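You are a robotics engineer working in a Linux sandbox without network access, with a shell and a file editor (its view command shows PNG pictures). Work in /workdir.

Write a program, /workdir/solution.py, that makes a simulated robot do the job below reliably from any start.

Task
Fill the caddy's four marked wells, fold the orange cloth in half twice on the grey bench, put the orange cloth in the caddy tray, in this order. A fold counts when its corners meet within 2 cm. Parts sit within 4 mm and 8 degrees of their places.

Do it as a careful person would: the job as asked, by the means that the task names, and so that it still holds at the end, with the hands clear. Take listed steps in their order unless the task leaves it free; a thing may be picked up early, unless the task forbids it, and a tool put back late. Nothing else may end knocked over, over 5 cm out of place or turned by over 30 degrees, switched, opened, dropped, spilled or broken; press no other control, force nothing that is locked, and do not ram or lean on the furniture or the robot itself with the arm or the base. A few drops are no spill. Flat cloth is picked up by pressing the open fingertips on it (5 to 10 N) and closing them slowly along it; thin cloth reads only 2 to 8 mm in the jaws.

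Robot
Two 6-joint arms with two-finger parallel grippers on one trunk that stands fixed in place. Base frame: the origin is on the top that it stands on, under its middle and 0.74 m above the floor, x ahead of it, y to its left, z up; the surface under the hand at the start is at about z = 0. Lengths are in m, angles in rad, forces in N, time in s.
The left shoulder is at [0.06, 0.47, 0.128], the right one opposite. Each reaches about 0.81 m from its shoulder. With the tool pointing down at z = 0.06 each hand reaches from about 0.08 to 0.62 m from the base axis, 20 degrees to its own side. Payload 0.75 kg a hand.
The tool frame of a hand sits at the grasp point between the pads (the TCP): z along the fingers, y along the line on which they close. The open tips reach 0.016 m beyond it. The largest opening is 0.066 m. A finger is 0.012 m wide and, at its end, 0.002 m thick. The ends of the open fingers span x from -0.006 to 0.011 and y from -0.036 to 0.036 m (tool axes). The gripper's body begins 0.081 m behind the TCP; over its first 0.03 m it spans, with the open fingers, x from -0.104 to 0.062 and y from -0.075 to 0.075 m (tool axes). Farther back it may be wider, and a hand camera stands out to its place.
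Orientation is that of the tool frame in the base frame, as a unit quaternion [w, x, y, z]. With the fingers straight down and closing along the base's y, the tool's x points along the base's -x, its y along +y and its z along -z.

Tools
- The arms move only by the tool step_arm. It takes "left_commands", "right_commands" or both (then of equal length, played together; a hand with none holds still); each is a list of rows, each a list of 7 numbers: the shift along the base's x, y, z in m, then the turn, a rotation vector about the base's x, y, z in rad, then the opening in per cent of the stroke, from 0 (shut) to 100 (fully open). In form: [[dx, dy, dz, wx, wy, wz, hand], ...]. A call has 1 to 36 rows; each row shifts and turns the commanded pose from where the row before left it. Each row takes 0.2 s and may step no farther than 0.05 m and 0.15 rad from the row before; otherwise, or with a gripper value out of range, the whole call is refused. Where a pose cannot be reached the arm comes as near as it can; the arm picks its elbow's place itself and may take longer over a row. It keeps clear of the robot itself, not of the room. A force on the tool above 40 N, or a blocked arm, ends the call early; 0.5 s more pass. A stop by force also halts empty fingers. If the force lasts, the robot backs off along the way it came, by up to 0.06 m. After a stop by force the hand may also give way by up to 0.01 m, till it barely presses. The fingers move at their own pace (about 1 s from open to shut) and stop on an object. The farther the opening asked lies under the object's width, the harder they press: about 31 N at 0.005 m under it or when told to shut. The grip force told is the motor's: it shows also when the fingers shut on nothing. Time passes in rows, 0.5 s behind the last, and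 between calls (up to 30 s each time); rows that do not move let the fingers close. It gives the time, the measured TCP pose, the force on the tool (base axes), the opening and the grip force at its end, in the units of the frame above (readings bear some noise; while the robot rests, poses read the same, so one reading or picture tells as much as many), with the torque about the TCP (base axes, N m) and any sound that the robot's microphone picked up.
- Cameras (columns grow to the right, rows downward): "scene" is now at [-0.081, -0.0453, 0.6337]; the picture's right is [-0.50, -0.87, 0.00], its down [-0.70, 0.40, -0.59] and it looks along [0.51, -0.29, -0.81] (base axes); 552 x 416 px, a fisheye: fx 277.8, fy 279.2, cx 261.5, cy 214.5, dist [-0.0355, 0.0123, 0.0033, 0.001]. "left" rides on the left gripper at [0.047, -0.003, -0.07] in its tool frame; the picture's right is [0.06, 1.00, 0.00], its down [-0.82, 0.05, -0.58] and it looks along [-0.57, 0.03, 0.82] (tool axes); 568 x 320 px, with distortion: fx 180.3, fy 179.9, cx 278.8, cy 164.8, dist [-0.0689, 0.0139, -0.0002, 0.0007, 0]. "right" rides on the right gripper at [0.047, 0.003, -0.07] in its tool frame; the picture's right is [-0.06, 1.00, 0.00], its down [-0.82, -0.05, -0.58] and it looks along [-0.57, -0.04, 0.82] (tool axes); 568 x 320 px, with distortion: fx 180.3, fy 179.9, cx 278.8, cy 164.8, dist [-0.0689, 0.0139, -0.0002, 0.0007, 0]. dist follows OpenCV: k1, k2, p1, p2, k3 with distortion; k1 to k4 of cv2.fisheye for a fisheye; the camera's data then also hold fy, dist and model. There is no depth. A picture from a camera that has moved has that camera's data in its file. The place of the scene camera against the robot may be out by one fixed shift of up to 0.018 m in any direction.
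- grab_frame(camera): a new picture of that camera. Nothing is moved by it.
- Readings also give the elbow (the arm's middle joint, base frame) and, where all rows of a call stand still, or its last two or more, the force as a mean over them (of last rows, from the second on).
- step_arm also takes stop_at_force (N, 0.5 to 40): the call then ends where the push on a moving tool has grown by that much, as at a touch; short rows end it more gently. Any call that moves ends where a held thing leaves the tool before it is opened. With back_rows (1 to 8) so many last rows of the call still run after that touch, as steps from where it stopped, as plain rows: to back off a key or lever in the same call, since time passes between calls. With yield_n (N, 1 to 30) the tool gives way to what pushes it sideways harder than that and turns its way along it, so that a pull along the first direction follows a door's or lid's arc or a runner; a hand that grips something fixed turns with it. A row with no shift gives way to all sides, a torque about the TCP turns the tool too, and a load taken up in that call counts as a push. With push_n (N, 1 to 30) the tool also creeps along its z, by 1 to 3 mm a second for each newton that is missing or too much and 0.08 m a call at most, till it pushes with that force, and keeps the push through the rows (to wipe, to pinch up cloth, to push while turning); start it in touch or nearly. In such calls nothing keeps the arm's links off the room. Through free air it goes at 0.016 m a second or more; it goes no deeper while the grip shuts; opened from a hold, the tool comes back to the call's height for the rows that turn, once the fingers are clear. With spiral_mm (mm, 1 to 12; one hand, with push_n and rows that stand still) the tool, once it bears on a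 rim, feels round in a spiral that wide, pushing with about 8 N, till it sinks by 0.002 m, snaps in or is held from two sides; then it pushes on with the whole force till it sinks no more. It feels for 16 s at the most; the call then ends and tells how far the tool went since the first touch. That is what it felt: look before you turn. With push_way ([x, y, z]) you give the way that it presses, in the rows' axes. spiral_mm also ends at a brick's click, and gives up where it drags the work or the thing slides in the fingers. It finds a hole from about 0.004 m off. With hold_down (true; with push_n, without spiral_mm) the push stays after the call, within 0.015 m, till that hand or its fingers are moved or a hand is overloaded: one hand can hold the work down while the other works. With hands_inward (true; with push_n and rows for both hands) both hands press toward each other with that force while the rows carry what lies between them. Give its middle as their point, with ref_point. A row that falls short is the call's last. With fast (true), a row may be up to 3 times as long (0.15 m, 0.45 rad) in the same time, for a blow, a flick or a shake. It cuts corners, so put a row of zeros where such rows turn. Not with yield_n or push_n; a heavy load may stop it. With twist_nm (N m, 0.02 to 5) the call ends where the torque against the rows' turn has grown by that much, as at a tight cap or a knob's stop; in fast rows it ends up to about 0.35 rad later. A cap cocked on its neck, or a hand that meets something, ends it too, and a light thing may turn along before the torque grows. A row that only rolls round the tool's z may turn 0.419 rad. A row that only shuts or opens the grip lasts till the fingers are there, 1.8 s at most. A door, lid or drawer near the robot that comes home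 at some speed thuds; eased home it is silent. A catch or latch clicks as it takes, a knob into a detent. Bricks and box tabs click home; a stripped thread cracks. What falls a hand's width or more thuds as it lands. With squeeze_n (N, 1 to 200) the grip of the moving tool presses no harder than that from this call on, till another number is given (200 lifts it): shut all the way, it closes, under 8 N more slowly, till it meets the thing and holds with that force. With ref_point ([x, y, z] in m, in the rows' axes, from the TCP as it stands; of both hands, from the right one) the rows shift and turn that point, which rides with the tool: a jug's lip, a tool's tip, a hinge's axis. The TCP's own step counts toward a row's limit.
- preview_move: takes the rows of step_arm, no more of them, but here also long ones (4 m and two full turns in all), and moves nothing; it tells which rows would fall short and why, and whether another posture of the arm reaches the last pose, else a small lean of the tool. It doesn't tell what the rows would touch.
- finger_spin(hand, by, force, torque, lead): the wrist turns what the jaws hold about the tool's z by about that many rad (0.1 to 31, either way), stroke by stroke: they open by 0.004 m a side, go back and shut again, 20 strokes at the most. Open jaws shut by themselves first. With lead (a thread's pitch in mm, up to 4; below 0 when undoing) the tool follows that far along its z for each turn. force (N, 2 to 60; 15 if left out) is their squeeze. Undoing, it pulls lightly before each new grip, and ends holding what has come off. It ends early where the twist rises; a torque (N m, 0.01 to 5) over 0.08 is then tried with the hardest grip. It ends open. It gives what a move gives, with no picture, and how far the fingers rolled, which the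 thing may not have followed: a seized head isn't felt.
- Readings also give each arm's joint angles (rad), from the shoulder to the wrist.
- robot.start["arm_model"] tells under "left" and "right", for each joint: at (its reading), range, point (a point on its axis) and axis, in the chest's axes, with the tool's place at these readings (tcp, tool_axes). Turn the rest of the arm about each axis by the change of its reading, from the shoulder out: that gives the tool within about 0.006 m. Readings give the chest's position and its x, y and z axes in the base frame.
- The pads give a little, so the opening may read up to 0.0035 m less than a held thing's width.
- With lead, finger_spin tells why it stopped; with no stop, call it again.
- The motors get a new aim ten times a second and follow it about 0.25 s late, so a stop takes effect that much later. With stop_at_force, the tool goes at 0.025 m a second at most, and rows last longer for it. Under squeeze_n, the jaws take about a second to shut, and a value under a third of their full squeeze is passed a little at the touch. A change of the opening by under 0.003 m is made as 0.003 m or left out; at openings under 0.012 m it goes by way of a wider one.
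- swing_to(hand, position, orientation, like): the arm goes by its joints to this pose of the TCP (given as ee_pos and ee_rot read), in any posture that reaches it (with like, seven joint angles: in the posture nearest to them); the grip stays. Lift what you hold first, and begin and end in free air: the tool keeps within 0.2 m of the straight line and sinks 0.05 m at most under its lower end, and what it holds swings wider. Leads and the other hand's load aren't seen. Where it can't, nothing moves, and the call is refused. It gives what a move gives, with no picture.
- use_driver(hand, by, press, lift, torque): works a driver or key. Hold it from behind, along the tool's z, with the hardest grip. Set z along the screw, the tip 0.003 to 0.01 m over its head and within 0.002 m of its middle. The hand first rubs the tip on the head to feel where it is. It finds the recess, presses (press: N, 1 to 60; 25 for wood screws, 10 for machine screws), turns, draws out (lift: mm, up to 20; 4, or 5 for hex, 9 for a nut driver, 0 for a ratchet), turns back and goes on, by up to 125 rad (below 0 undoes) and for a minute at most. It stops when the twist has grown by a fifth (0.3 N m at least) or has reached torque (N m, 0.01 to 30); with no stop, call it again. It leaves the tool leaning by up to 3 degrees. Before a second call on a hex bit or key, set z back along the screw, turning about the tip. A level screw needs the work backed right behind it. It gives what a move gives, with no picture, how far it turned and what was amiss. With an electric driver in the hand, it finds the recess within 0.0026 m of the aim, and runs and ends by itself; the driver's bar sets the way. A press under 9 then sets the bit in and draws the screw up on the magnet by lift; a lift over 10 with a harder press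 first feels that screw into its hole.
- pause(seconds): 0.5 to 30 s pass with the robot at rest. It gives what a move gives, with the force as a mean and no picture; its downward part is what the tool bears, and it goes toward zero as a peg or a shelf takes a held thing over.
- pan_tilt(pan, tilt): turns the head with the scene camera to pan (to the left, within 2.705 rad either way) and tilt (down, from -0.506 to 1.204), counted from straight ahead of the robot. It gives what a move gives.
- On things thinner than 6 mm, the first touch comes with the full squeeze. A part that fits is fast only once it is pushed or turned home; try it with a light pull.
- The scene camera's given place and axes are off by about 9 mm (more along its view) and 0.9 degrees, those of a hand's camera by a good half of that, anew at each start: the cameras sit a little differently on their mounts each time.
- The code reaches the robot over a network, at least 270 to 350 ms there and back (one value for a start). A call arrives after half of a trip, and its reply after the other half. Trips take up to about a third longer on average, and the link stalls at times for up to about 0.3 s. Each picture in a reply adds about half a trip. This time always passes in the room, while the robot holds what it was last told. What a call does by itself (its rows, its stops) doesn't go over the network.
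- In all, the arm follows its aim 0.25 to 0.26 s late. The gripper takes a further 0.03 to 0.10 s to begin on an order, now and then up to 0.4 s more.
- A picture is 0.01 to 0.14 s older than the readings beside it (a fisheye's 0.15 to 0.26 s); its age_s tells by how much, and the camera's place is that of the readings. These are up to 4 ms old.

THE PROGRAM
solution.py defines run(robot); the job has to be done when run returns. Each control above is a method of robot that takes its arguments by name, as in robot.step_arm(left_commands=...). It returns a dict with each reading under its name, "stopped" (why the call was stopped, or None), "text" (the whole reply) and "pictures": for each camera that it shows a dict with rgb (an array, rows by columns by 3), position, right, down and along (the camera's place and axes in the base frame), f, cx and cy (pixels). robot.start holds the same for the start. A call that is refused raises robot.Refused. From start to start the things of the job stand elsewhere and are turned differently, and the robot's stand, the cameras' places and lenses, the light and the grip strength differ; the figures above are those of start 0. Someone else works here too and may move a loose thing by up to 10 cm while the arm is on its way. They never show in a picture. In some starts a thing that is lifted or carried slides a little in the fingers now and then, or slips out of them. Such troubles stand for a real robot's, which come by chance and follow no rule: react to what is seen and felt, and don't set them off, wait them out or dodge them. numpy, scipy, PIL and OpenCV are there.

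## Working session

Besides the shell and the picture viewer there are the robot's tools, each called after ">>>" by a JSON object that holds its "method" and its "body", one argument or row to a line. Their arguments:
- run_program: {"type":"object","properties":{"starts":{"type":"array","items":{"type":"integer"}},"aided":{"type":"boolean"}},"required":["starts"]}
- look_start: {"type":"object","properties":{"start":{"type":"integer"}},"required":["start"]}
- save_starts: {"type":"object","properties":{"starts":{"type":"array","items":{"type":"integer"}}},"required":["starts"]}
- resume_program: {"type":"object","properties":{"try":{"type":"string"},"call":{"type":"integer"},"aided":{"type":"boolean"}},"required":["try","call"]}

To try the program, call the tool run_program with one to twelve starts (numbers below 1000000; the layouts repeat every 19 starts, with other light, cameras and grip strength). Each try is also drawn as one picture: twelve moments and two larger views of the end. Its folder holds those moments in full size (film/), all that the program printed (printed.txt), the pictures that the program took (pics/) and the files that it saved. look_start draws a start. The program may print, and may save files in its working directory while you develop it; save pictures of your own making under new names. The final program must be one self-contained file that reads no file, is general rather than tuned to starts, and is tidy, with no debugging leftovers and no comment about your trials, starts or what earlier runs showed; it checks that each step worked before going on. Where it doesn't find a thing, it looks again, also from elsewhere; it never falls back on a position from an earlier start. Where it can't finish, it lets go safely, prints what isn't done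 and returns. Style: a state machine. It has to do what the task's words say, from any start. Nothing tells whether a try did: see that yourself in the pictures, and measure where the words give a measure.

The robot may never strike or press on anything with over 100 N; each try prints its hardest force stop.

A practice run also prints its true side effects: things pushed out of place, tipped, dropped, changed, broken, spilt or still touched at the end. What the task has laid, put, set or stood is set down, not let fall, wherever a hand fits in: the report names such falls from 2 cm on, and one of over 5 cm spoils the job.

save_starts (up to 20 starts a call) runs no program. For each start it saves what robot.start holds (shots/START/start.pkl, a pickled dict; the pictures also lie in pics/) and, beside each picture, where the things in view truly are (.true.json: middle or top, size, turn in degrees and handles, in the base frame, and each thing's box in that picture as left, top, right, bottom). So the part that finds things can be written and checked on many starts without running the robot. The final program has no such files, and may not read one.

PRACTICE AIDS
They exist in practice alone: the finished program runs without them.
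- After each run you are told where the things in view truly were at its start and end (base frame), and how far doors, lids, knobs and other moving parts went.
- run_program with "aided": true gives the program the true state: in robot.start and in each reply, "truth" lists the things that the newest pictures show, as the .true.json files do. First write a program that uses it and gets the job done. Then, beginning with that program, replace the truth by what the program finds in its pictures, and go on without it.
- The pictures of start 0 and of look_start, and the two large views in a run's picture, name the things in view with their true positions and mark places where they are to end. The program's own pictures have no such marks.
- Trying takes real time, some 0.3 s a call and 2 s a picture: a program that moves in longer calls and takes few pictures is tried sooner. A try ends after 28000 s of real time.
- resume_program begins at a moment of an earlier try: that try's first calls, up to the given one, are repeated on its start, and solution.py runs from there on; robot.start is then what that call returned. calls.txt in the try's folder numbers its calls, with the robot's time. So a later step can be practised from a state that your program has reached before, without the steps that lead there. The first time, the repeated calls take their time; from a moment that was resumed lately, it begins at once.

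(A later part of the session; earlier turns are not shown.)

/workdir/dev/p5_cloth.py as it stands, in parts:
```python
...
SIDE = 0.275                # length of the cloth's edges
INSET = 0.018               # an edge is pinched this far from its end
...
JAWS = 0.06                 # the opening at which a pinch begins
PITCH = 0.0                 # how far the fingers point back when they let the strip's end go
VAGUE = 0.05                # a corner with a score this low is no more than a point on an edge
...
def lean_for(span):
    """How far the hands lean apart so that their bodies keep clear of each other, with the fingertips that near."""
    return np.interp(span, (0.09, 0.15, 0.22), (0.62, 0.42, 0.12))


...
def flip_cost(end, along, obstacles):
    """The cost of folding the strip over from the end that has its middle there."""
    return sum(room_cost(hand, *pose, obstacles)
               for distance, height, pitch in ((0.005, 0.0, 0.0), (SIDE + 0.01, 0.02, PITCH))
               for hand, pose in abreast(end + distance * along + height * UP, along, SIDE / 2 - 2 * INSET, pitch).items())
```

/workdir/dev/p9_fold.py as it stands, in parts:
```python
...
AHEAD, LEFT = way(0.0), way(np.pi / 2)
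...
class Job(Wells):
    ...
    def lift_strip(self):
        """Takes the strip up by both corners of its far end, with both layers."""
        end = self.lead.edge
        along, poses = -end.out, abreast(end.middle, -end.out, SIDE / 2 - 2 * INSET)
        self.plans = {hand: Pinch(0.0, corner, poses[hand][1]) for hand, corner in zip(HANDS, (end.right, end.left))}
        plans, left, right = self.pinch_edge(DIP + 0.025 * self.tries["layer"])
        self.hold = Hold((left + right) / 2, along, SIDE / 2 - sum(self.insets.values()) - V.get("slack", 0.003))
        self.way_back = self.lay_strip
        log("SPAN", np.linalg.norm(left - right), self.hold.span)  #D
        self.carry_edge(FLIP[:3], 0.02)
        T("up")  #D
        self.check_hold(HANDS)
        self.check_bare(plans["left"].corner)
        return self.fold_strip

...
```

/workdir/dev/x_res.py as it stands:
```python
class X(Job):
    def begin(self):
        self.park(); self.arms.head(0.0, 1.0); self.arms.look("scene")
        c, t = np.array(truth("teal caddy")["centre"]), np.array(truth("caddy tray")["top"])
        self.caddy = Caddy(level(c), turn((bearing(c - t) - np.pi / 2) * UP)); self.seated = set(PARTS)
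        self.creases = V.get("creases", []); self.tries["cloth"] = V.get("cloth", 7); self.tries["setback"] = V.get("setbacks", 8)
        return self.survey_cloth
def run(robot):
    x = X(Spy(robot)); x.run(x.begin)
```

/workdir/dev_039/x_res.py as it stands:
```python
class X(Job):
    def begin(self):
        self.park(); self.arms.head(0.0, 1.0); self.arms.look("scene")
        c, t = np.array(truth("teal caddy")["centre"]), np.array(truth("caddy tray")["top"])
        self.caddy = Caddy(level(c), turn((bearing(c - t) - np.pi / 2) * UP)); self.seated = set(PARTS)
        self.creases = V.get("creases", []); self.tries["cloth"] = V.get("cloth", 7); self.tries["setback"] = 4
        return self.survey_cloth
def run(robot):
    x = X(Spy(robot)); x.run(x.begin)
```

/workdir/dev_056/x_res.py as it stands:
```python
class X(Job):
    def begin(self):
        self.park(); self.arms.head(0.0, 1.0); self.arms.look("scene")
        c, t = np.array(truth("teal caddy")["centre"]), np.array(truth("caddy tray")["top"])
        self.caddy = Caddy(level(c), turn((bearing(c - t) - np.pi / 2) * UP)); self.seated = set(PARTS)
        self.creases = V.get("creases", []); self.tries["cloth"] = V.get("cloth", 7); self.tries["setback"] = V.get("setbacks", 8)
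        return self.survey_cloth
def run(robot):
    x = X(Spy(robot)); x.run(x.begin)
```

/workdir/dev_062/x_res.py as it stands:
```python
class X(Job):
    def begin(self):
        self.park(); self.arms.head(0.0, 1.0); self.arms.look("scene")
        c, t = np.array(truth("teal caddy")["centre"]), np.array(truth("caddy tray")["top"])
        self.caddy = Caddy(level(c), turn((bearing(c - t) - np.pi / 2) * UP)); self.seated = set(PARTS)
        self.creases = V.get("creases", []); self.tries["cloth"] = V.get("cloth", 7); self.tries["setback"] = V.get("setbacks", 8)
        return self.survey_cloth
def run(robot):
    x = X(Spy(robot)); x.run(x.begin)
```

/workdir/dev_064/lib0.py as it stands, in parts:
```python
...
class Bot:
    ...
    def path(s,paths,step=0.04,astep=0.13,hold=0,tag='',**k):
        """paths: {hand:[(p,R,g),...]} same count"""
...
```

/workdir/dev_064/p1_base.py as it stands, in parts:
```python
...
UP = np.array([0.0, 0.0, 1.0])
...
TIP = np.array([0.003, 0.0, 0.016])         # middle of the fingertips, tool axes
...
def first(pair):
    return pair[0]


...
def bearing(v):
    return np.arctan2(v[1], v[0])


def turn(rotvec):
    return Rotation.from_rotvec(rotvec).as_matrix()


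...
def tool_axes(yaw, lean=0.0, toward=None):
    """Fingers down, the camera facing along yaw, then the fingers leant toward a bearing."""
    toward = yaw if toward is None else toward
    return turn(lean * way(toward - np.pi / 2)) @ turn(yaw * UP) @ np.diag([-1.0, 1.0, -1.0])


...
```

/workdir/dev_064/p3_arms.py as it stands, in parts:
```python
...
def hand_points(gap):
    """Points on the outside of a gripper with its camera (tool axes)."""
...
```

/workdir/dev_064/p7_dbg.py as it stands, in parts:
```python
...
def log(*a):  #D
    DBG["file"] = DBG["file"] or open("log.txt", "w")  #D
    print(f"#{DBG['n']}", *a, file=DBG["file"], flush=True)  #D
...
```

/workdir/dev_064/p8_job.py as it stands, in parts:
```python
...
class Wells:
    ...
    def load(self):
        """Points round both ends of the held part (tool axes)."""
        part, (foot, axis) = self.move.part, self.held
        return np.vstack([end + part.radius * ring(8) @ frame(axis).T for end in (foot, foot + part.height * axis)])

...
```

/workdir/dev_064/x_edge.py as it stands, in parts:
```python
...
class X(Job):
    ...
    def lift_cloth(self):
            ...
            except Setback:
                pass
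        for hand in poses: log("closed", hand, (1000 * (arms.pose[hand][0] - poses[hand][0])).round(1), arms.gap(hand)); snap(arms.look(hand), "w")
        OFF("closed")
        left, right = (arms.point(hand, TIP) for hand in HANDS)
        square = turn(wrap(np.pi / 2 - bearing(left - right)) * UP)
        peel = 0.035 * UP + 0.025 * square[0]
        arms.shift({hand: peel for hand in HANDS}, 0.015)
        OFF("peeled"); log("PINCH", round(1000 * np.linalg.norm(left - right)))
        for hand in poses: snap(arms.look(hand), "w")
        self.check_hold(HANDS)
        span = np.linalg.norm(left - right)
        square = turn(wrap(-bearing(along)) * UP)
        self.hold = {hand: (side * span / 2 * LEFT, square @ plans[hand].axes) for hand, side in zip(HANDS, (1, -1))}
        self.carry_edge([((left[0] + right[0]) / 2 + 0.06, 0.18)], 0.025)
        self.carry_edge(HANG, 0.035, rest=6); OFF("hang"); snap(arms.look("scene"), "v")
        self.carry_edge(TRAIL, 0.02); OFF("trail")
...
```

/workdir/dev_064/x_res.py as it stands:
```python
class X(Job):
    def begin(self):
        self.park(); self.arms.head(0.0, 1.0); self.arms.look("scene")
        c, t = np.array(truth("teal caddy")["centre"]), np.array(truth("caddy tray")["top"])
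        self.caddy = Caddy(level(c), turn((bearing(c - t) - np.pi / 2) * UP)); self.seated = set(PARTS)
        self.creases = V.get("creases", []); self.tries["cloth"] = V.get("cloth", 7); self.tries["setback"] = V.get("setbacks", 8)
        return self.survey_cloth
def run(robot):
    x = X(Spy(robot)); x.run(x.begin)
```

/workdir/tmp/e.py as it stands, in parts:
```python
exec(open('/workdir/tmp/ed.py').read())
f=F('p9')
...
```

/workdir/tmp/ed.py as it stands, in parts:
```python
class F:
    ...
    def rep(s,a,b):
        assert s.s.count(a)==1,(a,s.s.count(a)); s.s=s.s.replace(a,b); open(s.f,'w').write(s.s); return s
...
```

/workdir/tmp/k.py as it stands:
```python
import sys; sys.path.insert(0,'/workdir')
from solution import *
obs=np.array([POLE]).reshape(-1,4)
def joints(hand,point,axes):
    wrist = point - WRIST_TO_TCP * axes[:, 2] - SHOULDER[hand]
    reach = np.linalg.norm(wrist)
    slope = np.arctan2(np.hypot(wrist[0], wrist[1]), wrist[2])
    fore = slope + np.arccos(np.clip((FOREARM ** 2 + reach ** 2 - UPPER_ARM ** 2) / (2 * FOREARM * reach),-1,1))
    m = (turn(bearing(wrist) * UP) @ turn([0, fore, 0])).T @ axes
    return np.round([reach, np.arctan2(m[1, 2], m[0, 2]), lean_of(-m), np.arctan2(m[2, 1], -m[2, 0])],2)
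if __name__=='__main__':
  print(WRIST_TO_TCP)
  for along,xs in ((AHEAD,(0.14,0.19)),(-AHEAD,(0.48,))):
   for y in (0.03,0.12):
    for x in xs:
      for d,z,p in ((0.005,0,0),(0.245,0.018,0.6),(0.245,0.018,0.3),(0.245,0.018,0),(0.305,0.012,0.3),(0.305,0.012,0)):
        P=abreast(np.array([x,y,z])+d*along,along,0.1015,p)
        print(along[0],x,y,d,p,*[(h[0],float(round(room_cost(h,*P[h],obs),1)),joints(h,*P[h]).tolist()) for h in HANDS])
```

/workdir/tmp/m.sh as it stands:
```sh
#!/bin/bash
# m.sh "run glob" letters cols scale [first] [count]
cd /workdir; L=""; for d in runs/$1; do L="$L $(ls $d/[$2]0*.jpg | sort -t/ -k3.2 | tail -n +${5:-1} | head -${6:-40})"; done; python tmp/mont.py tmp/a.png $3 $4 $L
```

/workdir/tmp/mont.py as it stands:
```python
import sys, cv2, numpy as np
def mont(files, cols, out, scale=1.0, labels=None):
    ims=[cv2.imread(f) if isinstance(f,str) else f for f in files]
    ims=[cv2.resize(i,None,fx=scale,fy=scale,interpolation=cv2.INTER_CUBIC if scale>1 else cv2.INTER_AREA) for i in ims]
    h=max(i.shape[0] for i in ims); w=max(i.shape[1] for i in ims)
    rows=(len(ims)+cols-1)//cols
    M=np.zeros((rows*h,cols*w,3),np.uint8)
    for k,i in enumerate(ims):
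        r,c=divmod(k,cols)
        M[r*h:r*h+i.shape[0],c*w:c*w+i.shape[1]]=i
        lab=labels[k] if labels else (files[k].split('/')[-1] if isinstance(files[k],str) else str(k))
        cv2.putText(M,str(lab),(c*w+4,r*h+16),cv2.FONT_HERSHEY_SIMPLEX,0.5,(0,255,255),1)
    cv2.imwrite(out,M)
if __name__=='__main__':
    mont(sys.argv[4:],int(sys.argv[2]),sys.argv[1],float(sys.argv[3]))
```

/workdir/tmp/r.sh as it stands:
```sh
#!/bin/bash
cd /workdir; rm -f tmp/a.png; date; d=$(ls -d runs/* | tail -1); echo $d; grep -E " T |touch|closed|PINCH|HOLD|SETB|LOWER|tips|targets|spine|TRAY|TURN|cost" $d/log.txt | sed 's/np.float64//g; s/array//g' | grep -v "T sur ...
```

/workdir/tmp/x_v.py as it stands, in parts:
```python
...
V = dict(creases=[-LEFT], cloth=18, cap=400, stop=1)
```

```bash
cd /workdir; sed -n '/#36 SPAN/,/#48/p' runs/065_start7/log.txt | cut -c1-260; python - <<'EOF'
import pickle,numpy as np
f=open('/workdir/runs/065_start7/data.pkl','rb')
while True:
    try: d=pickle.load(f)
    except EOFError: break
    if d['n'] in (39,44,45): r=d['r']; print(d['n'],r['text'][:1200]); print(np.round(d['k']['right_commands'],3))
EOF
```

```text
#36 SPAN 0.07694977193787453 0.0963519707983951
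#37    move left [0.2923 0.1694 0.1149] lag [-9.1 -7.2  1.1] [-0.5  0.3 -0.7] F [7.1, -11.3, -0.7] 0.0027 32.8
#37    move right [0.2968 0.0601 0.1149] lag [-12.6   7.5  -3.9] [0.2 0.5 0.9] F [7.2, 18.8, -0.8] 0.0027 32.8
#37 T up 0.27 0.126 [161 168   3] [162 169   1] [286 177  98] [282 179 126] meet [2, 28]
#37 HOLD left 0.0027 32.8 (2, array([ 3, 21, -3]))
#37 HOLD right 0.0027 32.8 (2, array([  2, 103,   2]))
#38 BARE 0.0 0.9027777777777778
#38 == STATE fold_strip 549.6 None
#39    move left [0.2124 0.1661 0.0699] lag [-5.2 -7.6 10.9] [-1.2 -0.7 -0.6] F [3.2, -17.4, 2.2] 0.0027 33.1
#39    move right [0.2169 0.0568 0.0699] lag [-9.7  6.1  7.5] [ 1.1 -0.8  0.9] F [4.5, 26.4, -3.4] 0.0027 32.8
#39 HOLD left 0.0027 33.1 (2, array([ 3, 22, -5]))
#39 HOLD right 0.0027 32.8 (2, array([  4, 104,  -2]))
#42 TRUTH 0.23 [0.161 0.168 0.002 0.162 0.169 0.001 0.211 0.174 0.061 0.206 0.175 0.089]
#43 TRUTH 0.23 [0.161 0.168 0.002 0.162 0.169 0.001 0.21  0.174 0.061 0.206 0.175 0.089]
#43 LOWER [(np.float64(0.84), array([0.1601, 0.1652, 0.    ]), (0, array([1, 3, 2]))), (np.float64(0.71), array([0.16 , 0.042, 0.   ]), (0, array([  1, 126,   2])))]
#44    move left [0.2001 0.1577 0.0549] lag [-1.2 -5.2  7.5] [-1.5 -0.7 -0.3] F [3.2, -23.9, 3.8] 0.0027 33.3
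#44    move right [0.2    0.0483 0.0549] lag [-2.6  7.1  6.6] [ 1.2 -0.2  0.3] F [4.5, 34.0, -3.5] 0.0027 33.1
#44    settle [array([ 1. ,  5.6, -7.7]), array([ 2.6, -7.4, -6.7])]
#45 STOP stopped in row 2 (right hand): the force on the tool passed its limit at 40 N (the readings are from after the stop); the commanded pose is now the measured one
#45 SETBACK stopped in row 2 (right hand): the force on the tool passed its limit at 40 N (the readings are from after the stop); the commanded pose is now the measured one
#45 == STATE free_cloth 557.0 None
#45 == STATE lay_strip 557.0 None
#46    move left [0.1681 0.1578 0.0299] lag [-1.1 -8.1  9.7] [-1.6 -0.6 -0.7] F [1.5, -11.3, 2.2] 0.0027 32.9
#46    move right [0.168  0.0483 0.0299] lag [-2.8  5.4  9.7] [ 1.6 -0.3  0.5] F [1.0, 10.4, 3.0] 0.0027 32.8
#47    grip left 0.0594 0.0 [0.198  0.1602 0.0315] [-4.8, 4.4, 0.9]
#47    grip right 0.0596 0.1 [0.1992 0.045  0.0307] [-4.0, -8.0, 1.8]
#47 T opened 0.22 0.033 [150 165   1] [158 167   1] [183 160   9] [188 158  33] meet [8, 24, 27, 34, 44, 50]
#48    move left [0.1981 0.1577 0.0899] lag [-0.4  2.9 -5.2] [0.7 0.4 0.2] F [-0.1, -1.0, -6.2] 0.0594 0.0
39 t: 552.2
left_ee_pos: [0.2072, 0.1585, 0.0808]
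left_ee_rot: [0.223, 0.664, 0.683, -0.209]
left_wrist_force: [3.2, -17.4, 2.2]
left_ft_torque: [-0.12, 0.18, -0.23]
left_finger_gap: 0.0027
left_finger_force: 33.1
left_joint angles: [0.944, -0.164, 0.0, 2.423, 0.782, 0.468, -1.236]
left_elbow: [0.066, 0.462, 0.434]
right_ee_pos: [0.2072, 0.0629, 0.0774]
right_ee_rot: [-0.214, 0.694, -0.653, -0.216]
right_wrist_force: [4.5, 26.4, -3.4]
right_ft_torque: [-0.02, 0.06, 0.14]
right_finger_gap: 0.0027
right_finger_force: 32.8
right_joint angles: [1.223, 0.421, 0.0, 1.625, 0.424, 0.553, -0.71]
right_elbow: [0.1199, -0.304, 0.3771]
left joints allow a turn about the tool's z of: [1.745, -4.189]
right joints allow a turn about the tool's z of: [3.665, -2.269]
chest position: [-0.0, 0.0, 0.1279]
chest axes: [[1.0, 0.0, 0.0], [0.0, 1.0, 0.0], [0.0, 0.0, 1.0]]
head pan, tilt: [0.002, 1.002]
[[-0.015 -0.002 -0.004 -0.001 -0.002 -0.003  0.   ]
 [-0.015 -0.002 -0.004 -0.001 -0.002 -0.003  0.   ]
 [-0.015 -0.002 -0.004 -0.001 -0.002 -0.003  0.   ]
 [-0.01  -0.    -0.01   0.     0.     0.     0.   ]
 [-0.01  -0.    -0.01   0.     0.     0.     0.   ]
 [-0.01  -0.    -0.01   0.     0.     0.     0.   ]]
44 t: 555.5
left_ee_pos: [0.1989, 0.1525, 0.0624]
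left_ee_rot: [0.221, 0.676, 0.67, -0.214]
left_wrist_force: [3.2, -23.9, 3.8]
left_ft_torque: [-0.27, 0.26, -0.23]
left_finger_gap: 0.0027
left_finger_force: 33.3
left_joint angles: [0.97, -0.106, 0.0, 2.445, 0.918, 0.419, -1.393]
left_elbow: [0.0751, 0.4483, 0.433]
right_ee_pos: [0.1974, 0.0554, 0.0615]
right_ee_rot: [-0.216, 0.675, -0.671, -0.215]
right_wrist_force: [4.5, 34.0, -3.5]
right_ft_torque: [0.06, 0.07, 0.12]
right_finger_gap: 0.0027
right_finger_force: 33.1
right_joint angles: [1.246, 0.414, 0.0, 1.7, 0.421, 0.469, -0.654]
right_elbow: [0.1159, -0.3041, 0.379]
left joints allow a turn about the tool's z of: [1.571, -4.363]
right joints allow a turn about the tool's z of: [3.665, -2.443]
chest position: [-0.0, 0.0, 0.1279]
chest axes: [[1.0, 0.0, 0.0], [0.0, 1.0, 0.0], [0.0, 0.0, 1.0]]
head pan, tilt: [0.002, 1.002]
[[-0.002 -0.005 -0.008 -0.007  0.005 -0.018  0.   ]
 [-0.002 -0.005 -0.008 -0.007  0.005 -0.018  0.   ]
 [-0.002 -0.005 -0.008 -0.007  0.005 -0.018  0.   ]]
45 t: 557.0
left_ee_pos: [0.1954, 0.1513, 0.0582]
left_ee_rot: [0.22, 0.68, 0.665, -0.216]
left_wrist_force: [-1.4, -4.7, -4.1]
left_ft_torque: [-0.21, -0.1, 0.21]
left_finger_gap: 0.0027
left_finger_force: 32.8
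left_joint angles: [0.979, -0.094, 0.0, 2.452, 0.962, 0.412, -1.442]
left_elbow: [0.077, 0.4441, 0.432]
right_ee_pos: [0.1927, 0.0562, 0.0616]
right_ee_rot: [-0.223, 0.677, -0.666, -0.219]
right_wrist_force: [-1.7, -0.3, -2.2]
right_ft_torque: [0.28, -0.04, -0.13]
right_finger_gap: 0.0027
right_finger_force: 33.1
right_joint angles: [1.257, 0.407, 0.0, 1.716, 0.443, 0.445, -0.679]
right_elbow: [0.114, -0.3051, 0.38]
left joints allow a turn about the tool's z of: [1.571, -4.538]
right joints allow a turn about the tool's z of: [3.665, -2.269]
chest position: [-0.0, 0.0, 0.1279]
chest axes: [[1.0, 0.0, 0.0], [0.0, 1.0, 0.0], [0.0, 0.0, 1.0]]
head pan, tilt: [0.002, 1.002]
stops so far: 1, the hardest at 40 N
stopped in row 2 (right hand): the force on the tool passed its limit at 40 N (the readings are from after the stop); the commanded pose is now the measured one
[[ 0.001 -0.004 -0.003  0.     0.     0.     0.   ]
 [ 0.001 -0.004 -0.003  0.     0.     0.     0.   ]]
```

```bash
cd /workdir; python - <<'EOF'
exec(open('/workdir/tmp/ed.py').read())
f=F('p5')
f.rep("along, SIDE / 2 - 2 * INSET, pitch)","along, END_SPAN, pitch)")
f.rep("PITCH = 0.0 ","END_SPAN = 0.08             # about as far apart the fingertips hold the end of the strip that the first fold makes\nPITCH = 0.0 ")
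f.rep("(0.09, 0.15, 0.22), (0.62, 0.42, 0.12)","(0.07, 0.15, 0.22), (0.66, 0.42, 0.12)")
f=F('p9')
f.rep("-end.out, SIDE / 2 - 2 * INSET)","-end.out, END_SPAN)")
f.rep('''SIDE / 2 - sum(self.insets.values()) - V.get("slack", 0.003))''','''np.linalg.norm(left - right))''')
EOF
tmp/rel.sh "dict(creases=[-LEFT], cloth=18, cap=400, stop=1)" x_res.py; sed -i 's/-E " T |touch/-E " T |SPAN|BARE|touch/' tmp/r.sh
```

```text
2113 solution.py
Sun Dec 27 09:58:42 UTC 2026
```

>>> {"method": "resume_program", "body": {
  "try": "031_start7",
  "call": 251,
  "aided": true
}}

```text
start 7: the program ran to its end; ended at 620 s after 83 calls; force stops 0; side effects: none; picture: runs/066_start7/film.png
truly, at the start (base frame, m): teal caddy middle [0.529, -0.148, 0.014], turned 85.0 degrees; small spray bottle middle [0.457, 0.096, 0.05], turned 63.0 degrees; lens brush middle [0.273, -0.11, 0.048], turned 42.0 degrees; swab tube middle [0.235, -0.026, 0.04], turned -132.0 degrees; air duster can middle [0.123, -0.139, 0.05], turned 26.0 degrees; orange cloth middle [0.307, 0.12, 0.019], its own corners [[0.244, 0.206, 0.03], [0.286, 0.12, 0.001], [0.255, 0.084, 0.006], [0.375, 0.183, 0.001]], 26% lying open; grey bench top [0.341, -0.025, 0.0], turned -90.0 degrees; caddy tray top [0.557, -0.151, 0.004], turned 85.0 degrees; white panel meter middle [0.326, -0.36, 0.021], turned -90.0 degrees; black panel meter middle [0.246, -0.36, 0.021], turned -90.0 degrees; grey panel meter middle [0.406, -0.36, 0.021], turned -90.0 degrees; yellow patch lead middle [0.326, 0.434, 0.003]; purple patch lead middle [0.238, 0.434, 0.003]; black pointer knob middle [0.298, -0.438, 0.01], turned -90.0 degrees; red mushroom head middle [0.364, -0.438, 0.013], turned -90.0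 degrees; blue pointer knob middle [0.237, -0.438, 0.01], turned -90.0 degrees
truly, at the end (base frame, m): teal caddy middle [0.528, -0.149, 0.014], turned 84.0 degrees; small spray bottle middle [0.423, -0.214, 0.054], turned 43.0 degrees; lens brush middle [0.428, -0.163, 0.052], turned 48.0 degrees; swab tube middle [0.433, -0.117, 0.044], turned -123.0 degrees; air duster can middle [0.437, -0.067, 0.054], turned 6.0 degrees; orange cloth middle [0.16, 0.104, 0.004], its own corners [[0.1, 0.167, 0.002], [0.103, 0.169, 0.001], [0.111, 0.162, 0.025], [0.077, 0.159, 0.001]], 28% lying open; grey bench top [0.341, -0.025, 0.0], turned -90.0 degrees; caddy tray top [0.556, -0.151, 0.004], turned 84.0 degrees; purple patch lead middle [0.238, 0.434, 0.003]; purple network plug middle [0.217, 0.569, 0.007], turned 0.0 degrees; purple network plug middle [0.259, 0.569, 0.007], turned 0.0 degrees; black panel meter middle [0.246, -0.36, 0.021], turned -90.0 degrees
Not done: the cloth is not in the tray
```

```bash
cd /workdir; tmp/r.sh w; tmp/m.sh "$(basename $(ls -d runs/* | tail -1))" w 4 0.65 >/dev/null
```

```text
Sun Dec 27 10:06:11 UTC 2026
runs/066_start7
#7 TURN -2 [0.4073 0.1412 0.    ] [0.3025 0.115  0.    ]
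#7   costs [(1.2), (85.4)]
#16 TURN -4 [0.2997 0.115  0.    ] [0.3125 0.11   0.    ]
#16   costs [(0.6), (2.8)]
#25 TURN -2 [0.3066 0.1095 0.    ] [0.3025 0.115  0.    ]
#25   costs [(0.6), (2.2)]
#34 TURN -3 [0.3008 0.1123 0.    ] [0.3125 0.11   0.    ]
#34   costs [(0.6), (2.8)]
#49 T before 0.49 0.015 [152 177   2] [154 178   1] [430 180   5] [424 179  10] meet [2, 7]
#52 touch left [-1.4  1.7  1.3]
#52 touch right [-2.1 -4.9  1.7]
#53 closed left [ -1.2 -21.7   1. ] 0.0063
#53 closed right [-1.  14.5  1.6] 0.0027
#54 T peeled 0.39 0.049 [163 171   2] [164 172   1] [377 178  22] [374 178  49] meet [1, 27]
#54 PINCH 75 {'left': (0.019959498918403488), 'right': (0.0201988383262971)} [(0.83), (0.86)]
#54 HOLD left 0.0025 33.3 (2, ([ 4, 22, -2]))
#54 HOLD right 0.0027 33.0 (2, ([ 3, 98, 12]))
#54 SPAN 0.0747541019323203 0.0747541019323203
#55 T up 0.28 0.121 [163 171   2] [164 172   1] [295 176  94] [291 177 121] meet [1, 27]
#55 HOLD left 0.0025 33.0 (2, ([ 3, 23, -4]))
#55 HOLD right 0.0027 33.1 (2, ([ 3, 96,  3]))
#56 BARE 0.0 0.8888888888888888
#57 HOLD left 0.0025 33.0 (2, ([ 4, 24, -3]))
#57 HOLD right 0.0027 33.2 (2, ([  4, 100,   0]))
#61 LOWER [((0.68), ([0.1614, 0.1699, 0.    ]), (0, ([2, 1, 2]))), ((0.6), ([0.1562, 0.0458, 0.    ]), (0, ([  7, 125,   2])))]
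#63 T down 0.24 0.064 [161 170   2] [164 172   1] [205 167  36] [201 167  63] meet [3, 27, 54, 55]
#63   tips [([0.2002, 0.1439, 0.0403]), ([0.1979, 0.0675, 0.0393])] [0.0025, 0.0027]
#65 LOWER [((0.58), ([0.1578, 0.1692, 0.    ]), (0, ([3, 1, 2]))), ((0.71), ([0.1581, 0.0466, 0.    ]), (0, ([  3, 123,   2])))]
#67 T down 0.23 0.043 [161 170   2] [164 172   1] [198 168  13] [194 169  39] meet [3, 26, 36, 38, 48, 49]
#67   tips [([0.1927, 0.1457, 0.0162]), ([0.1935, 0.0708, 0.0189])] [0.0025, 0.0027]
#72 T opened 0.24 0.042 [161 170   2] [164 172   1] [211 167  11] [201 168  37] meet [3, 27, 48, 50, 51, 53]
#73 T wiped 0.24 0.045 [101 168   2] [105 169   1] [133 162  23] [112 161  45] meet [4, 30, 36, 38, 44, 45]
#73   tips [([0.1301, 0.1462, 0.0087]), ([0.1351, 0.0693, 0.0058])]
#81 T pat 0.28 0.025 [100 167   2] [103 169   1] [111 162  25] [ 77 159   1] meet [3, 24, 25, 26, 27, 41]
#81 T FOLD2 0.28 0.025 [100 167   2] [103 169   1] [111 162  25] [ 77 159   1] meet [3, 24, 25, 26, 27, 41]
#83 T LAST 0.28 0.025 [100 167   2] [103 169   1] [111 162  25] [ 77 159   1] meet [3, 24, 25, 26, 27, 41]
```

View /workdir/tmp/a.png

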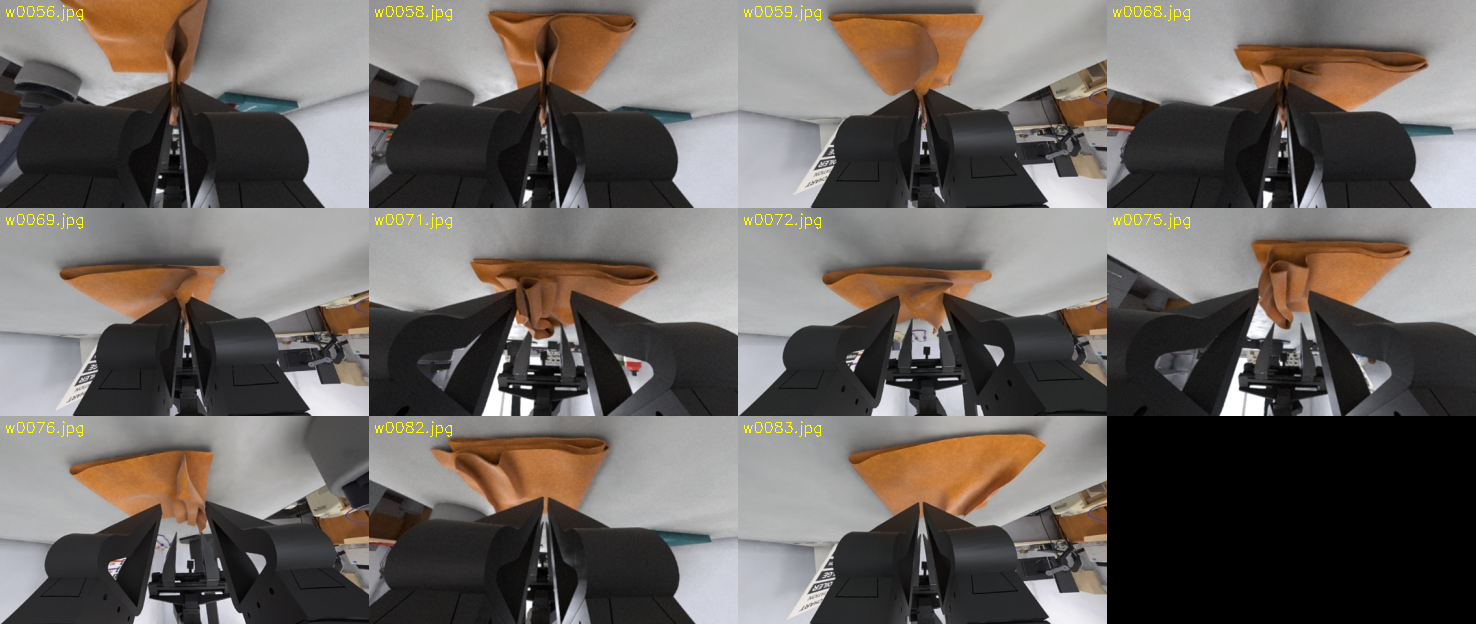

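```bash
cd /workdir; cat > tmp/f2.py <<'EOF'
import sys,re,glob,numpy as np
pre=sys.argv[1]; starts=sys.argv[2:] or sorted(int(d.split('start')[-1]) for d in glob.glob(f'/workdir/runs/{pre}_start*'))
for s in starts:
    on=False; rows=[]
    for l in open(f'/workdir/runs/{pre}_start{s}/log.txt'):
        if 'STATE lift_strip' in l: on=True; rows=[]; first=None
        if on and ' T ' in l:
            c=np.array([[int(v) for v in g.split()] for g in re.findall(r'\[([-\d ]+)\]',l.split('meet')[0])]); tag=l.split()[2]
            if first is None: first=c; o=np.argsort(c[:,0]); lo=sorted(o[:2],key=lambda i:c[i,2]); hi=sorted(o[2:],key=lambda i:c[i,2])
            if tag=='before': rows.append(f"e_lo {c[lo[1]]-c[lo[0]]} e_hi {c[hi[1]]-c[hi[0]]}")
            elif tag in('pinched','peeled','up'): pass
            else: m=c[lo].mean(0)*[1,1,0]; rows.append(f"{tag:7s} A {np.round(c[hi[0]]-m).astype(int)} B {np.round(c[hi[1]]-m).astype(int)} low {np.round((c[lo]-first[lo]).mean(0)).astype(int)}")
            if tag=='FOLD2': on=False; print('--',s, l.split('meet')[1].strip()); rows=[r for i,r in enumerate(rows) if not(i+1<len(rows) and rows[i+1][:4]==r[:4])]; print('   '+'\n   '.join(re.sub(r'\s+',' ',r) for r in rows[:-1]))
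EOF
python tmp/f2.py 064
```

```text
-- 0 [13, 17, 18, 20, 25, 35]
   e_lo [9 4 1] e_hi [2 7 0]
   down A [ 20 -22 35] B [ 26 -12 35] low [-15 -2 0]
   opened A [ 20 -31 35] B [ 24 -19 38] low [-15 -2 0]
   wiped A [ -7 -28 14] B [ 5 -14 24] low [-14 -2 0]
   pat A [-14 -24 12] B [ 1 -13 13] low [-12 -1 0]
-- 1 [12, 15, 17, 18, 29, 30]
   e_lo [ 7 -16 3] e_hi [ 10 -10 2]
   down A [29 8 27] B [ 8 -8 30] low [-6 -4 2]
   opened A [20 8 21] B [ 3 -8 28] low [-6 -4 2]
   wiped A [18 8 18] B [ 0 -12 11] low [-6 -4 1]
   pat A [22 10 19] B [ 8 2 10] low [-6 -2 0]
-- 2 [11, 15, 16, 33, 45, 45]
   e_lo [ 1 -6 0] e_hi [ 4 26 3]
   down A [ 25 -19 28] B [18 -9 28] low [-28 -7 0]
   opened A [ 26 -24 36] B [ 18 -12 36] low [-26 -6 0]
   wiped A [ -2 -36 22] B [ 0 -11 29] low [-26 -7 0]
   pat A [ -2 -40 21] B [-4 -8 13] low [-26 -6 0]
-- 3 [8, 12, 16, 29, 39, 41]
   e_lo [-5 7 4] e_hi [ 1 -10 2]
   down A [25 -2 35] B [ 1 -32 34] low [-12 -2 0]
   opened A [22 -8 44] B [ 0 -31 30] low [-12 -2 0]
   wiped A [-9 -6 22] B [-19 -30 1] low [-12 -2 0]
   pat A [-11 -8 9] B [-20 -34 1] low [-10 -1 0]
-- 6 [6, 7, 14, 16, 20, 20]
   e_lo [11 6 11] e_hi [-10 -2 1]
   down A [ 45 -11 29] B [23 -5 39] low [12 4 1]
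   opened A [18 -5 38] B [ 4 -2 33] low [12 4 1]
   wiped A [ 4 -8 28] B [ 1 -4 30] low [10 4 0]
   pat A [ 4 -6 20] B [ 2 0 21] low [ 2 10 -2]
-- 8 [12, 13, 18, 21, 30, 35]
   e_lo [ 6 14 0] e_hi [-11 -5 11]
   down A [ 24 -18 26] B [ 7 -23 40] low [8 5 0]
   opened A [ 20 -20 36] B [ 2 -26 38] low [8 6 0]
   wiped A [ -6 -17 21] B [-20 -15 9] low [8 6 0]
   pat A [ -8 -16 11] B [-21 -15 7] low [9 7 0]
-- 9 [11, 13, 18, 21, 25, 28]
   e_lo [-8 2 7] e_hi [-15 24 1]
   down A [ 32 -28 21] B [ 13 -10 37] low [8 4 1]
   opened A [ 41 -16 29] B [11 -4 38] low [8 4 1]
   wiped A [ 2 -30 21] B [-18 -18 9] low [8 4 0]
   pat A [ 2 -24 15] B [-12 -8 9] low [ 6 8 -1]
-- 13 [6, 14, 15, 18, 18, 24]
   e_lo [7 3 3] e_hi [-23 -8 12]
   down A [ 21 -17 30] B [12 -7 21] low [ 2 6 -1]
   opened A [ 20 -13 30] B [12 -3 18] low [ 1 6 -2]
   wiped A [ 11 -13 19] B [ 3 -4 10] low [ 2 6 -2]
   pat A [ 10 -12 13] B [-1 -4 5] low [ 2 7 -2]
```

```bash
cd /workdir; cat > tmp/k2.py <<'EOF'
import sys; sys.path.insert(0,'/workdir/tmp')
from k import *
def pose(hand,point,along,lean,pitch,nose=False):
    inside=np.cross(UP,along)*np.sign(along[0])*(-1 if hand=='left' else 1)
    axes=turn(pitch*np.cross(UP,along))@tool_axes(bearing(-inside if nose else inside),lean,bearing(inside))
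    return point-axes@TIP,axes
for along,x in ((-AHEAD,0.21),(AHEAD,0.41)):
  for y in (0.03,0.11,0.16):
    for hand,dy in (('left',.04),('right',-.04)):
      for nose in (False,True):
        out=[]
        for lean,p in ((0.62,0),(0.62,0.6),(0.35,0),(0.35,0.45),(0.35,0.8),(0,0.9)):
            P=pose(hand,np.array([x,y+dy,0.018]),along,lean,p,nose); out.append(' '.join(f'{v:.2f}' for v in joints(hand,*P)))
        print(int(along[0]),y,hand[0],'N' if nose else 'R',' | '.join(out))
for ll,lr,nl,nr in ((.62,.62,0,0),(.35,.8,0,0),(.3,.62,1,0),(.35,.35,1,1),(.45,.45,1,1)):
    a,b=(t+hand_points(0.06)@A.T for t,A in (pose('left',np.array([.3,.14,0]),-AHEAD,ll,0,nl),pose('right',np.array([.3,.06,0]),-AHEAD,lr,0,nr)))
    print(ll,lr,nl,nr,np.linalg.norm(a[:,None]-b,axis=2).min().round(3),a[:,2].min().round(3), b[b[:,1]<0.03,2].min().round(3))
EOF
python tmp/k2.py
```

```text
-1 0.03 l R 0.32 -0.98 0.34 1.36 | 0.28 2.00 0.40 -1.51 | 0.37 -0.25 0.60 0.62 | 0.34 0.81 0.49 -0.40 | 0.33 1.39 0.75 -0.97 | 0.40 1.04 1.14 -0.69
-1 0.03 l N 0.32 -1.02 0.34 -1.72 | 0.28 2.06 0.40 1.58 | 0.37 -0.26 0.59 -2.51 | 0.34 0.83 0.47 2.72 | 0.32 1.41 0.74 2.15 | 0.40 1.04 1.14 2.44
-1 0.03 r R 0.37 0.76 0.35 -1.08 | 0.34 -1.74 0.38 1.26 | 0.43 0.20 0.68 -0.50 | 0.40 -0.71 0.57 0.31 | 0.39 -1.27 0.78 0.82 | 0.46 -0.99 1.21 0.56
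-1 0.03 r N 0.37 0.80 0.34 2.02 | 0.34 -1.79 0.38 -1.84 | 0.42 0.20 0.66 2.63 | 0.39 -0.72 0.56 -2.82 | 0.38 -1.29 0.77 -2.31 | 0.46 -1.00 1.20 -2.57
-1 0.11 l R 0.26 -1.16 0.39 1.68 | 0.21 2.30 0.42 -1.77 | 0.31 -0.35 0.55 0.81 | 0.27 0.94 0.40 -0.50 | 0.25 1.53 0.73 -1.16 | 0.32 1.10 1.07 -0.84
-1 0.11 l N 0.25 -1.19 0.39 -1.41 | 0.20 2.36 0.43 1.32 | 0.30 -0.36 0.54 -2.31 | 0.26 0.96 0.39 2.62 | 0.25 1.55 0.73 1.97 | 0.32 1.10 1.07 2.29
-1 0.11 r R 0.45 0.49 0.43 -0.74 | 0.42 -1.36 0.41 0.86 | 0.50 0.14 0.83 -0.39 | 0.48 -0.59 0.71 0.17 | 0.47 -1.12 0.84 0.59 | 0.54 -0.93 1.34 0.35
-1 0.11 r N 0.44 0.52 0.41 2.37 | 0.42 -1.40 0.40 -2.24 | 0.50 0.15 0.81 2.74 | 0.47 -0.60 0.69 -2.96 | 0.46 -1.13 0.83 -2.53 | 0.54 -0.94 1.33 -2.77
-1 0.16 l R 0.22 -1.17 0.47 1.82 | 0.16 2.49 0.42 -1.90 | 0.27 -0.41 0.55 0.97 | 0.22 0.99 0.35 -0.50 | 0.20 1.60 0.73 -1.25 | 0.27 1.13 1.04 -0.93
-1 0.16 l N 0.22 -1.20 0.47 -1.28 | 0.15 2.55 0.43 1.19 | 0.26 -0.42 0.54 -2.15 | 0.22 1.01 0.34 2.62 | 0.20 1.62 0.73 1.87 | 0.27 1.14 1.04 2.20
-1 0.16 r R 0.50 0.37 0.52 -0.58 | 0.47 -1.12 0.45 0.61 | 0.55 0.12 0.96 -0.33 | 0.53 -0.52 0.83 0.09 | 0.52 -1.01 0.91 0.43 | 0.59 -0.90 1.50 0.15
-1 0.16 r N 0.49 0.38 0.50 2.54 | 0.47 -1.15 0.44 -2.50 | 0.54 0.12 0.94 2.80 | 0.52 -0.53 0.81 -3.04 | 0.51 -1.03 0.90 -2.69 | 0.59 -0.91 1.47 -2.96
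1 0.03 l R 0.45 -0.76 0.72 1.42 | 0.53 -0.85 1.36 1.11 | 0.49 -0.32 0.91 0.99 | 0.55 -0.55 1.44 0.96 | 0.60 -0.76 1.86 0.77 | 0.66 -0.68 2.27 0.65
1 0.03 l N 0.45 -0.78 0.71 -1.69 | 0.53 -0.85 1.35 -2.01 | 0.49 -0.33 0.90 -2.14 | 0.55 -0.55 1.43 -2.16 | 0.59 -0.75 1.84 -2.34 | 0.65 -0.67 2.27 -2.49
1 0.03 r R 0.49 0.67 0.73 -1.24 | 0.56 0.85 1.38 -0.96 | 0.53 0.28 1.00 -0.86 | 0.59 0.56 1.56 -0.80 | 0.63 0.82 1.93 -0.58 | 0.70 0.71 2.22 -0.58
1 0.03 r N 0.49 0.69 0.73 1.88 | 0.56 0.86 1.37 2.16 | 0.53 0.28 0.98 2.27 | 0.59 0.56 1.54 2.32 | 0.63 0.82 1.93 2.56 | 0.69 0.71 2.23 2.56
1 0.11 l R 0.41 -0.84 0.75 1.65 | 0.49 -0.82 1.38 1.28 | 0.44 -0.38 0.85 1.18 | 0.51 -0.53 1.38 1.14 | 0.56 -0.67 1.77 1.01 | 0.61 -0.61 2.33 0.75
1 0.11 l N 0.40 -0.85 0.75 -1.47 | 0.49 -0.82 1.37 -1.84 | 0.44 -0.39 0.84 -1.94 | 0.51 -0.53 1.38 -1.99 | 0.55 -0.66 1.76 -2.11 | 0.61 -0.60 2.34 -2.38
1 0.11 r R 0.55 0.53 0.83 -0.98 | 0.61 0.83 1.55 -0.61 | 0.59 0.22 1.24 -0.68 | 0.65 0.57 1.70 -0.60 | 0.68 0.84 1.86 -0.52 | 0.75 0.75 2.17 -0.51
1 0.11 r N 0.54 0.55 0.81 2.14 | 0.61 0.83 1.55 2.53 | 0.59 0.22 1.20 2.44 | 0.64 0.57 1.70 2.53 | 0.68 0.84 1.86 2.62 | 0.75 0.75 2.17 2.63
1 0.16 l R 0.39 -0.86 0.79 1.78 | 0.48 -0.78 1.40 1.37 | 0.41 -0.41 0.84 1.31 | 0.49 -0.51 1.37 1.24 | 0.54 -0.62 1.75 1.12 | 0.59 -0.45 2.15 1.00
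1 0.16 l N 0.38 -0.86 0.79 -1.34 | 0.47 -0.78 1.40 -1.75 | 0.41 -0.42 0.83 -1.81 | 0.48 -0.51 1.37 -1.88 | 0.53 -0.61 1.74 -2.00 | 0.58 -0.44 2.14 -2.13
1 0.16 r R 0.59 0.44 0.96 -0.81 | 0.65 0.83 1.51 -0.57 | 0.63 0.19 1.43 -0.59 | 0.68 0.57 1.66 -0.56 | 0.72 0.84 1.82 -0.48 | 0.79 0.77 2.14 -0.47
1 0.16 r N 0.58 0.45 0.94 2.31 | 0.64 0.83 1.51 2.56 | 0.63 0.20 1.43 2.54 | 0.68 0.57 1.66 2.57 | 0.71 0.84 1.82 2.66 | 0.78 0.77 2.14 2.66
0.62 0.62 0 0 0.023 -0.003 0.025
0.35 0.8 0 0 0.02 -0.002 0.018
0.3 0.62 1 0 0.039 -0.001 0.025
0.35 0.35 1 1 0.027 -0.002 0.033
0.45 0.45 1 1 0.05 -0.002 0.03
```

```bash
cd /workdir; cat dev/x_mid.py dev/x_mid2.py | cut -c1-220; ls -lt --time-style=+%H:%M dev/x_*.py | awk '{print $6,$7}' | tr '\n' ' '; ls -ld --time-style=+%H:%M runs/0[456]*_start7 | awk '{print $6,$7}' | sed 's/runs.//;s/_start7//' | tr '\n' ' '
```

```text
class X(Job):
    def begin(self):
        self.park(); self.arms.head(0.0, 1.0); self.arms.look("scene")
        c, t = np.array(truth("teal caddy")["centre"]), np.array(truth("caddy tray")["top"])
        self.caddy = Caddy(level(c), turn((bearing(c - t) - np.pi / 2) * UP)); self.seated = set(PARTS)
        self.creases = V.get("creases", []); self.tries["cloth"] = V.get("cloth", 7); self.tries["setback"] = 8
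        return self.survey_cloth

    def see_side(self, hand, middle, out):
        outline = Outline(self.arms.look(hand), middle, 0.12, 0.001)
        along = np.cross(UP, out)
        normals = np.cross(unit(np.roll(outline.points, -3, 0) - np.roll(outline.points, 3, 0)), UP)
        near = outline.points[outline.seen & (normals @ out > 0.8) & (np.abs((outline.points - middle) @ along) < 0.045)]
        show(outline, [], [middle], "h")
        near = near[np.argsort(near @ along)]
        point, direction, stray = fit_line(near)
        log("SIDE", point, np.degrees(bearing(np.cross(direction, UP))), stray, len(near))
        return point + direction * ((middle - point) @ direction), np.cross(direction, UP)

    def judge_strip(self):
        arms, hand = self.arms, "left"
        a, b = sorted(self.outline.sides(), key=lambda s: s.span)[:2]
        axis, middle = unit(a.middle - b.middle), (a.middle + b.middle) / 2
        yaw = min((bearing(axis) + f for f in (np.pi / 2, -np.pi / 2)), key=lambda y: abs(wrap(y - outward(hand, middle))))
        axes = tool_axes(yaw)
        self.reach_for({hand: (a.middle + 0.06 * UP - axes @ TIP, axes)}, STROKE)
        ends = []
        for end, sign in ((a, 1), (b, -1)):
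            arms.move({hand: [(end.middle + 0.06 * UP - axes @ TIP, axes), (end.middle + 0.035 * UP - axes @ TIP, axes)]}, 0.03, 1.0)
            ends.append(self.see_side(hand, end.middle, sign * axis)[0])
        middle = (ends[0] + ends[1]) / 2
        arms.move({hand: [(middle + 0.07 * UP - axes @ TIP, axes)]}, 0.03, 1.0)
        across = np.cross(UP, axis)
        (p, m), (q, n) = (self.see_side(hand, middle + s * 0.065 * across, s * across) for s in (1, -1))
        across = unit(m - n); axis = np.cross(across, UP)
        middle = middle + across * (((p + q) / 2 - middle) @ across)
        axes = tool_axes(min((bearing(across), bearing(-across)), key=lambda y: abs(wrap(y - yaw))))
        axes = turn(np.cross(self.tilt(hand, middle, axes), UP)) @ axes
        log("MIDDLE", middle, "true", np.mean(truth()["own_corners"], 0), np.linalg.norm(ends[0] - ends[1]))
        T("before")
        global JAWS, CLOSING
        keep_ = JAWS, CLOSING
        JAWS = V.get("jaws", 0.04); CLOSING = np.linspace(JAWS, 0, 9)[1:]
        self.pinch({hand: (middle - axes @ TIP, axes)}, {})
        JAWS, CLOSING = keep_
        T("pinched"); snap(arms.look(hand), "w")
        arms.shift({hand: 0.05 * UP}, 0.015); T("up")
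        self.check_hold([hand])
        s = axis * np.sign(axis @ V.get("dir", AHEAD))
        def go(stations, step=0.02, **k):
            arms.move({hand: [(middle + d * s + h * UP - axes @ TIP, axes) for d, h in stations]}, step, **k)
        go([(0, 0.17), (-0.07, 0.17)], rest=6); T("hang"); snap(arms.look("scene"), "v")
        go([(-0.06, 0.14), (-0.04, 0.12), (0.02, 0.085)], 0.012); T("half"); snap(arms.look("scene"), "v")
        go([(0.07, 0.04), (0.1, 0.015)], 0.012); T("down")
        arms.grip({hand: 0.03}, 3); T("opened")
        arms.shift({hand: 0.07 * UP}, 0.02); T("FOLD2"); snap(arms.look(hand), "w")
        arms.shift({hand: -0.1 * s + 0.02 * UP}, 0.03); snap(arms.look(hand), "w")
        self.creases.append(s)
        return None
def run(robot):
    x = X(Spy(robot)); x.run(x.begin)
class X(Job):
    def begin(self):
        self.park(); self.arms.head(0.0, 1.0); self.arms.look("scene")
        c, t = np.array(truth("teal caddy")["centre"]), np.array(truth("caddy tray")["top"])
        self.caddy = Caddy(level(c), turn((bearing(c - t) - np.pi / 2) * UP)); self.seated = set(PARTS)
        self.creases = V.get("creases", []); self.tries["cloth"] = V.get("cloth", 7); self.tries["setback"] = 9
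        return self.survey_cloth

    def judge_strip(self):
        global JAWS, CLOSING
        arms = self.arms
        sides = self.outline.sides()
        near, far = min(sides, key=lambda side: side.out[0]), max(sides, key=lambda side: side.out[0])
        along = unit(far.middle - near.middle)
        poses = abreast(near.middle, along, 0.085)
        a = self.sight({hand: Pinch(0.0, corner, poses[hand][1]) for hand, corner in zip(HANDS, (near.left, near.right))})
        b = self.sight({hand: Pinch(0.0, corner, poses[hand][1]) for hand, corner in zip(HANDS, (far.right, far.left))})
        along = unit(sum(b[h].corner.tip - a[h].corner.tip for h in HANDS))
        T("before")
        mids = {h: (a[h].corner.tip + b[h].corner.tip) / 2 + V.get("bias", 0.0) * along for h in HANDS}
        log("MIDS", mids, np.mean(truth()["own_corners"], 0), "skew", 1000 * (mids["left"] - mids["right"]) @ along)
        poses = abreast(near.middle, along, 0.085)
        for h in HANDS:
            axes = turn(np.cross(self.tilt(h, mids[h], poses[h][1]), UP)) @ poses[h][1]
            poses[h] = (mids[h] + V.get("inset", 0.014) * facing(axes) - axes @ (TIP + [-0.005 * np.sign(axes[2, 0]), 0, 0]), axes)
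        self.reach_for({h: (p + 0.04 * UP, ax) for h, (p, ax) in poses.items()}, STROKE)
        for h in HANDS: snap(arms.look(h), "w")
        JAWS = V.get("jaws", 0.04); CLOSING = np.linspace(JAWS, 0, 9)[1:]
        self.pinch(poses, {h: -V.get("pull", 0.004) * facing(poses[h][1]) for h in HANDS})
        T("pinched")
        for h in HANDS: snap(arms.look(h), "w")
        left, right = (level(arms.point(hand, TIP)) for hand in HANDS)
        log("PINCH", left, right, round(1000 * np.linalg.norm(left - right)), [(arms.gap(h), arms.squeeze(h)) for h in HANDS])
        arms.shift({hand: 0.04 * UP for hand in HANDS}, 0.015); T("up")
        s = V.get("dir", 1)
        self.hold = Hold((left + right) / 2, along, np.linalg.norm(left - right) + V.get("taut", 0.0), 1)
        go = lambda st, step=0.02, **k: self.carry_edge([(s * d, h) for d, h in st], step, **k)
        go([(0, 0.16), (-0.06, 0.16)], rest=6); T("hang"); snap(arms.look("scene"), "v")
        log("HOLD", [(arms.gap(h), arms.squeeze(h)) for h in HANDS])
        go(V.get("p1", [(-0.06, 0.135), (-0.04, 0.115), (0.02, 0.08)]), 0.012); T("half"); snap(arms.look("scene"), "v")
        go(V.get("p2", [(0.07, 0.04), (0.1, 0.018)]), 0.012); T("down")
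        arms.work_jaws({h: np.linspace(0.01, 0.05, 5) for h in HANDS}, {h: np.tile(V.get("adv", 0.003) * s * along, (5, 1)) for h in HANDS}); T("opened")
        arms.shift({h: 0.07 * UP for h in HANDS}, 0.02); T("FOLD2")
        for h in HANDS: snap(arms.look(h), "w")
        self.park(); snap(arms.look("scene"), "v"); T("END")
        return None
def run(robot):
    x = X(Spy(robot)); x.run(x.begin)
08:34 dev/x_one3.py 08:27 dev/x_one2.py 07:38 dev/x_res.py 07:27 dev/x_d.py 07:22 dev/x_scoop.py 07:07 dev/x_air.py 07:01 dev/x_c.py 06:44 dev/x_fast.py 06:32 dev/x_mid2.py 06:27 dev/x_two.py 06:24 dev/x_one.py 06:20 dev/x_p2.py 06:07 dev/x_iron.py 06:01 dev/x_mid.py 04:50 dev/x_flip.py 04:35 dev/x_edge.py 04:14 dev/x_lay.py 01:59 dev/x_cr.py 01:55 dev/x_rel.py 00:24 dev/x_fold.py 22:49 dev/x_pinch.py 21:41 dev/x_drop.py 06:04 040 06:13 041 06:18 042 06:23 043 06:26 044 06:29 045 06:35 046 06:38 047 06:50 048 07:04 049 07:09 050 07:22 051 07:24 052 07:30 053 07:43 054 08:03 055 08:14 056 08:29 057 08:34 058 08:37 059 08:42 060 08:46 061 08:50 062 09:00 063 09:58 065 10:06 066 
```

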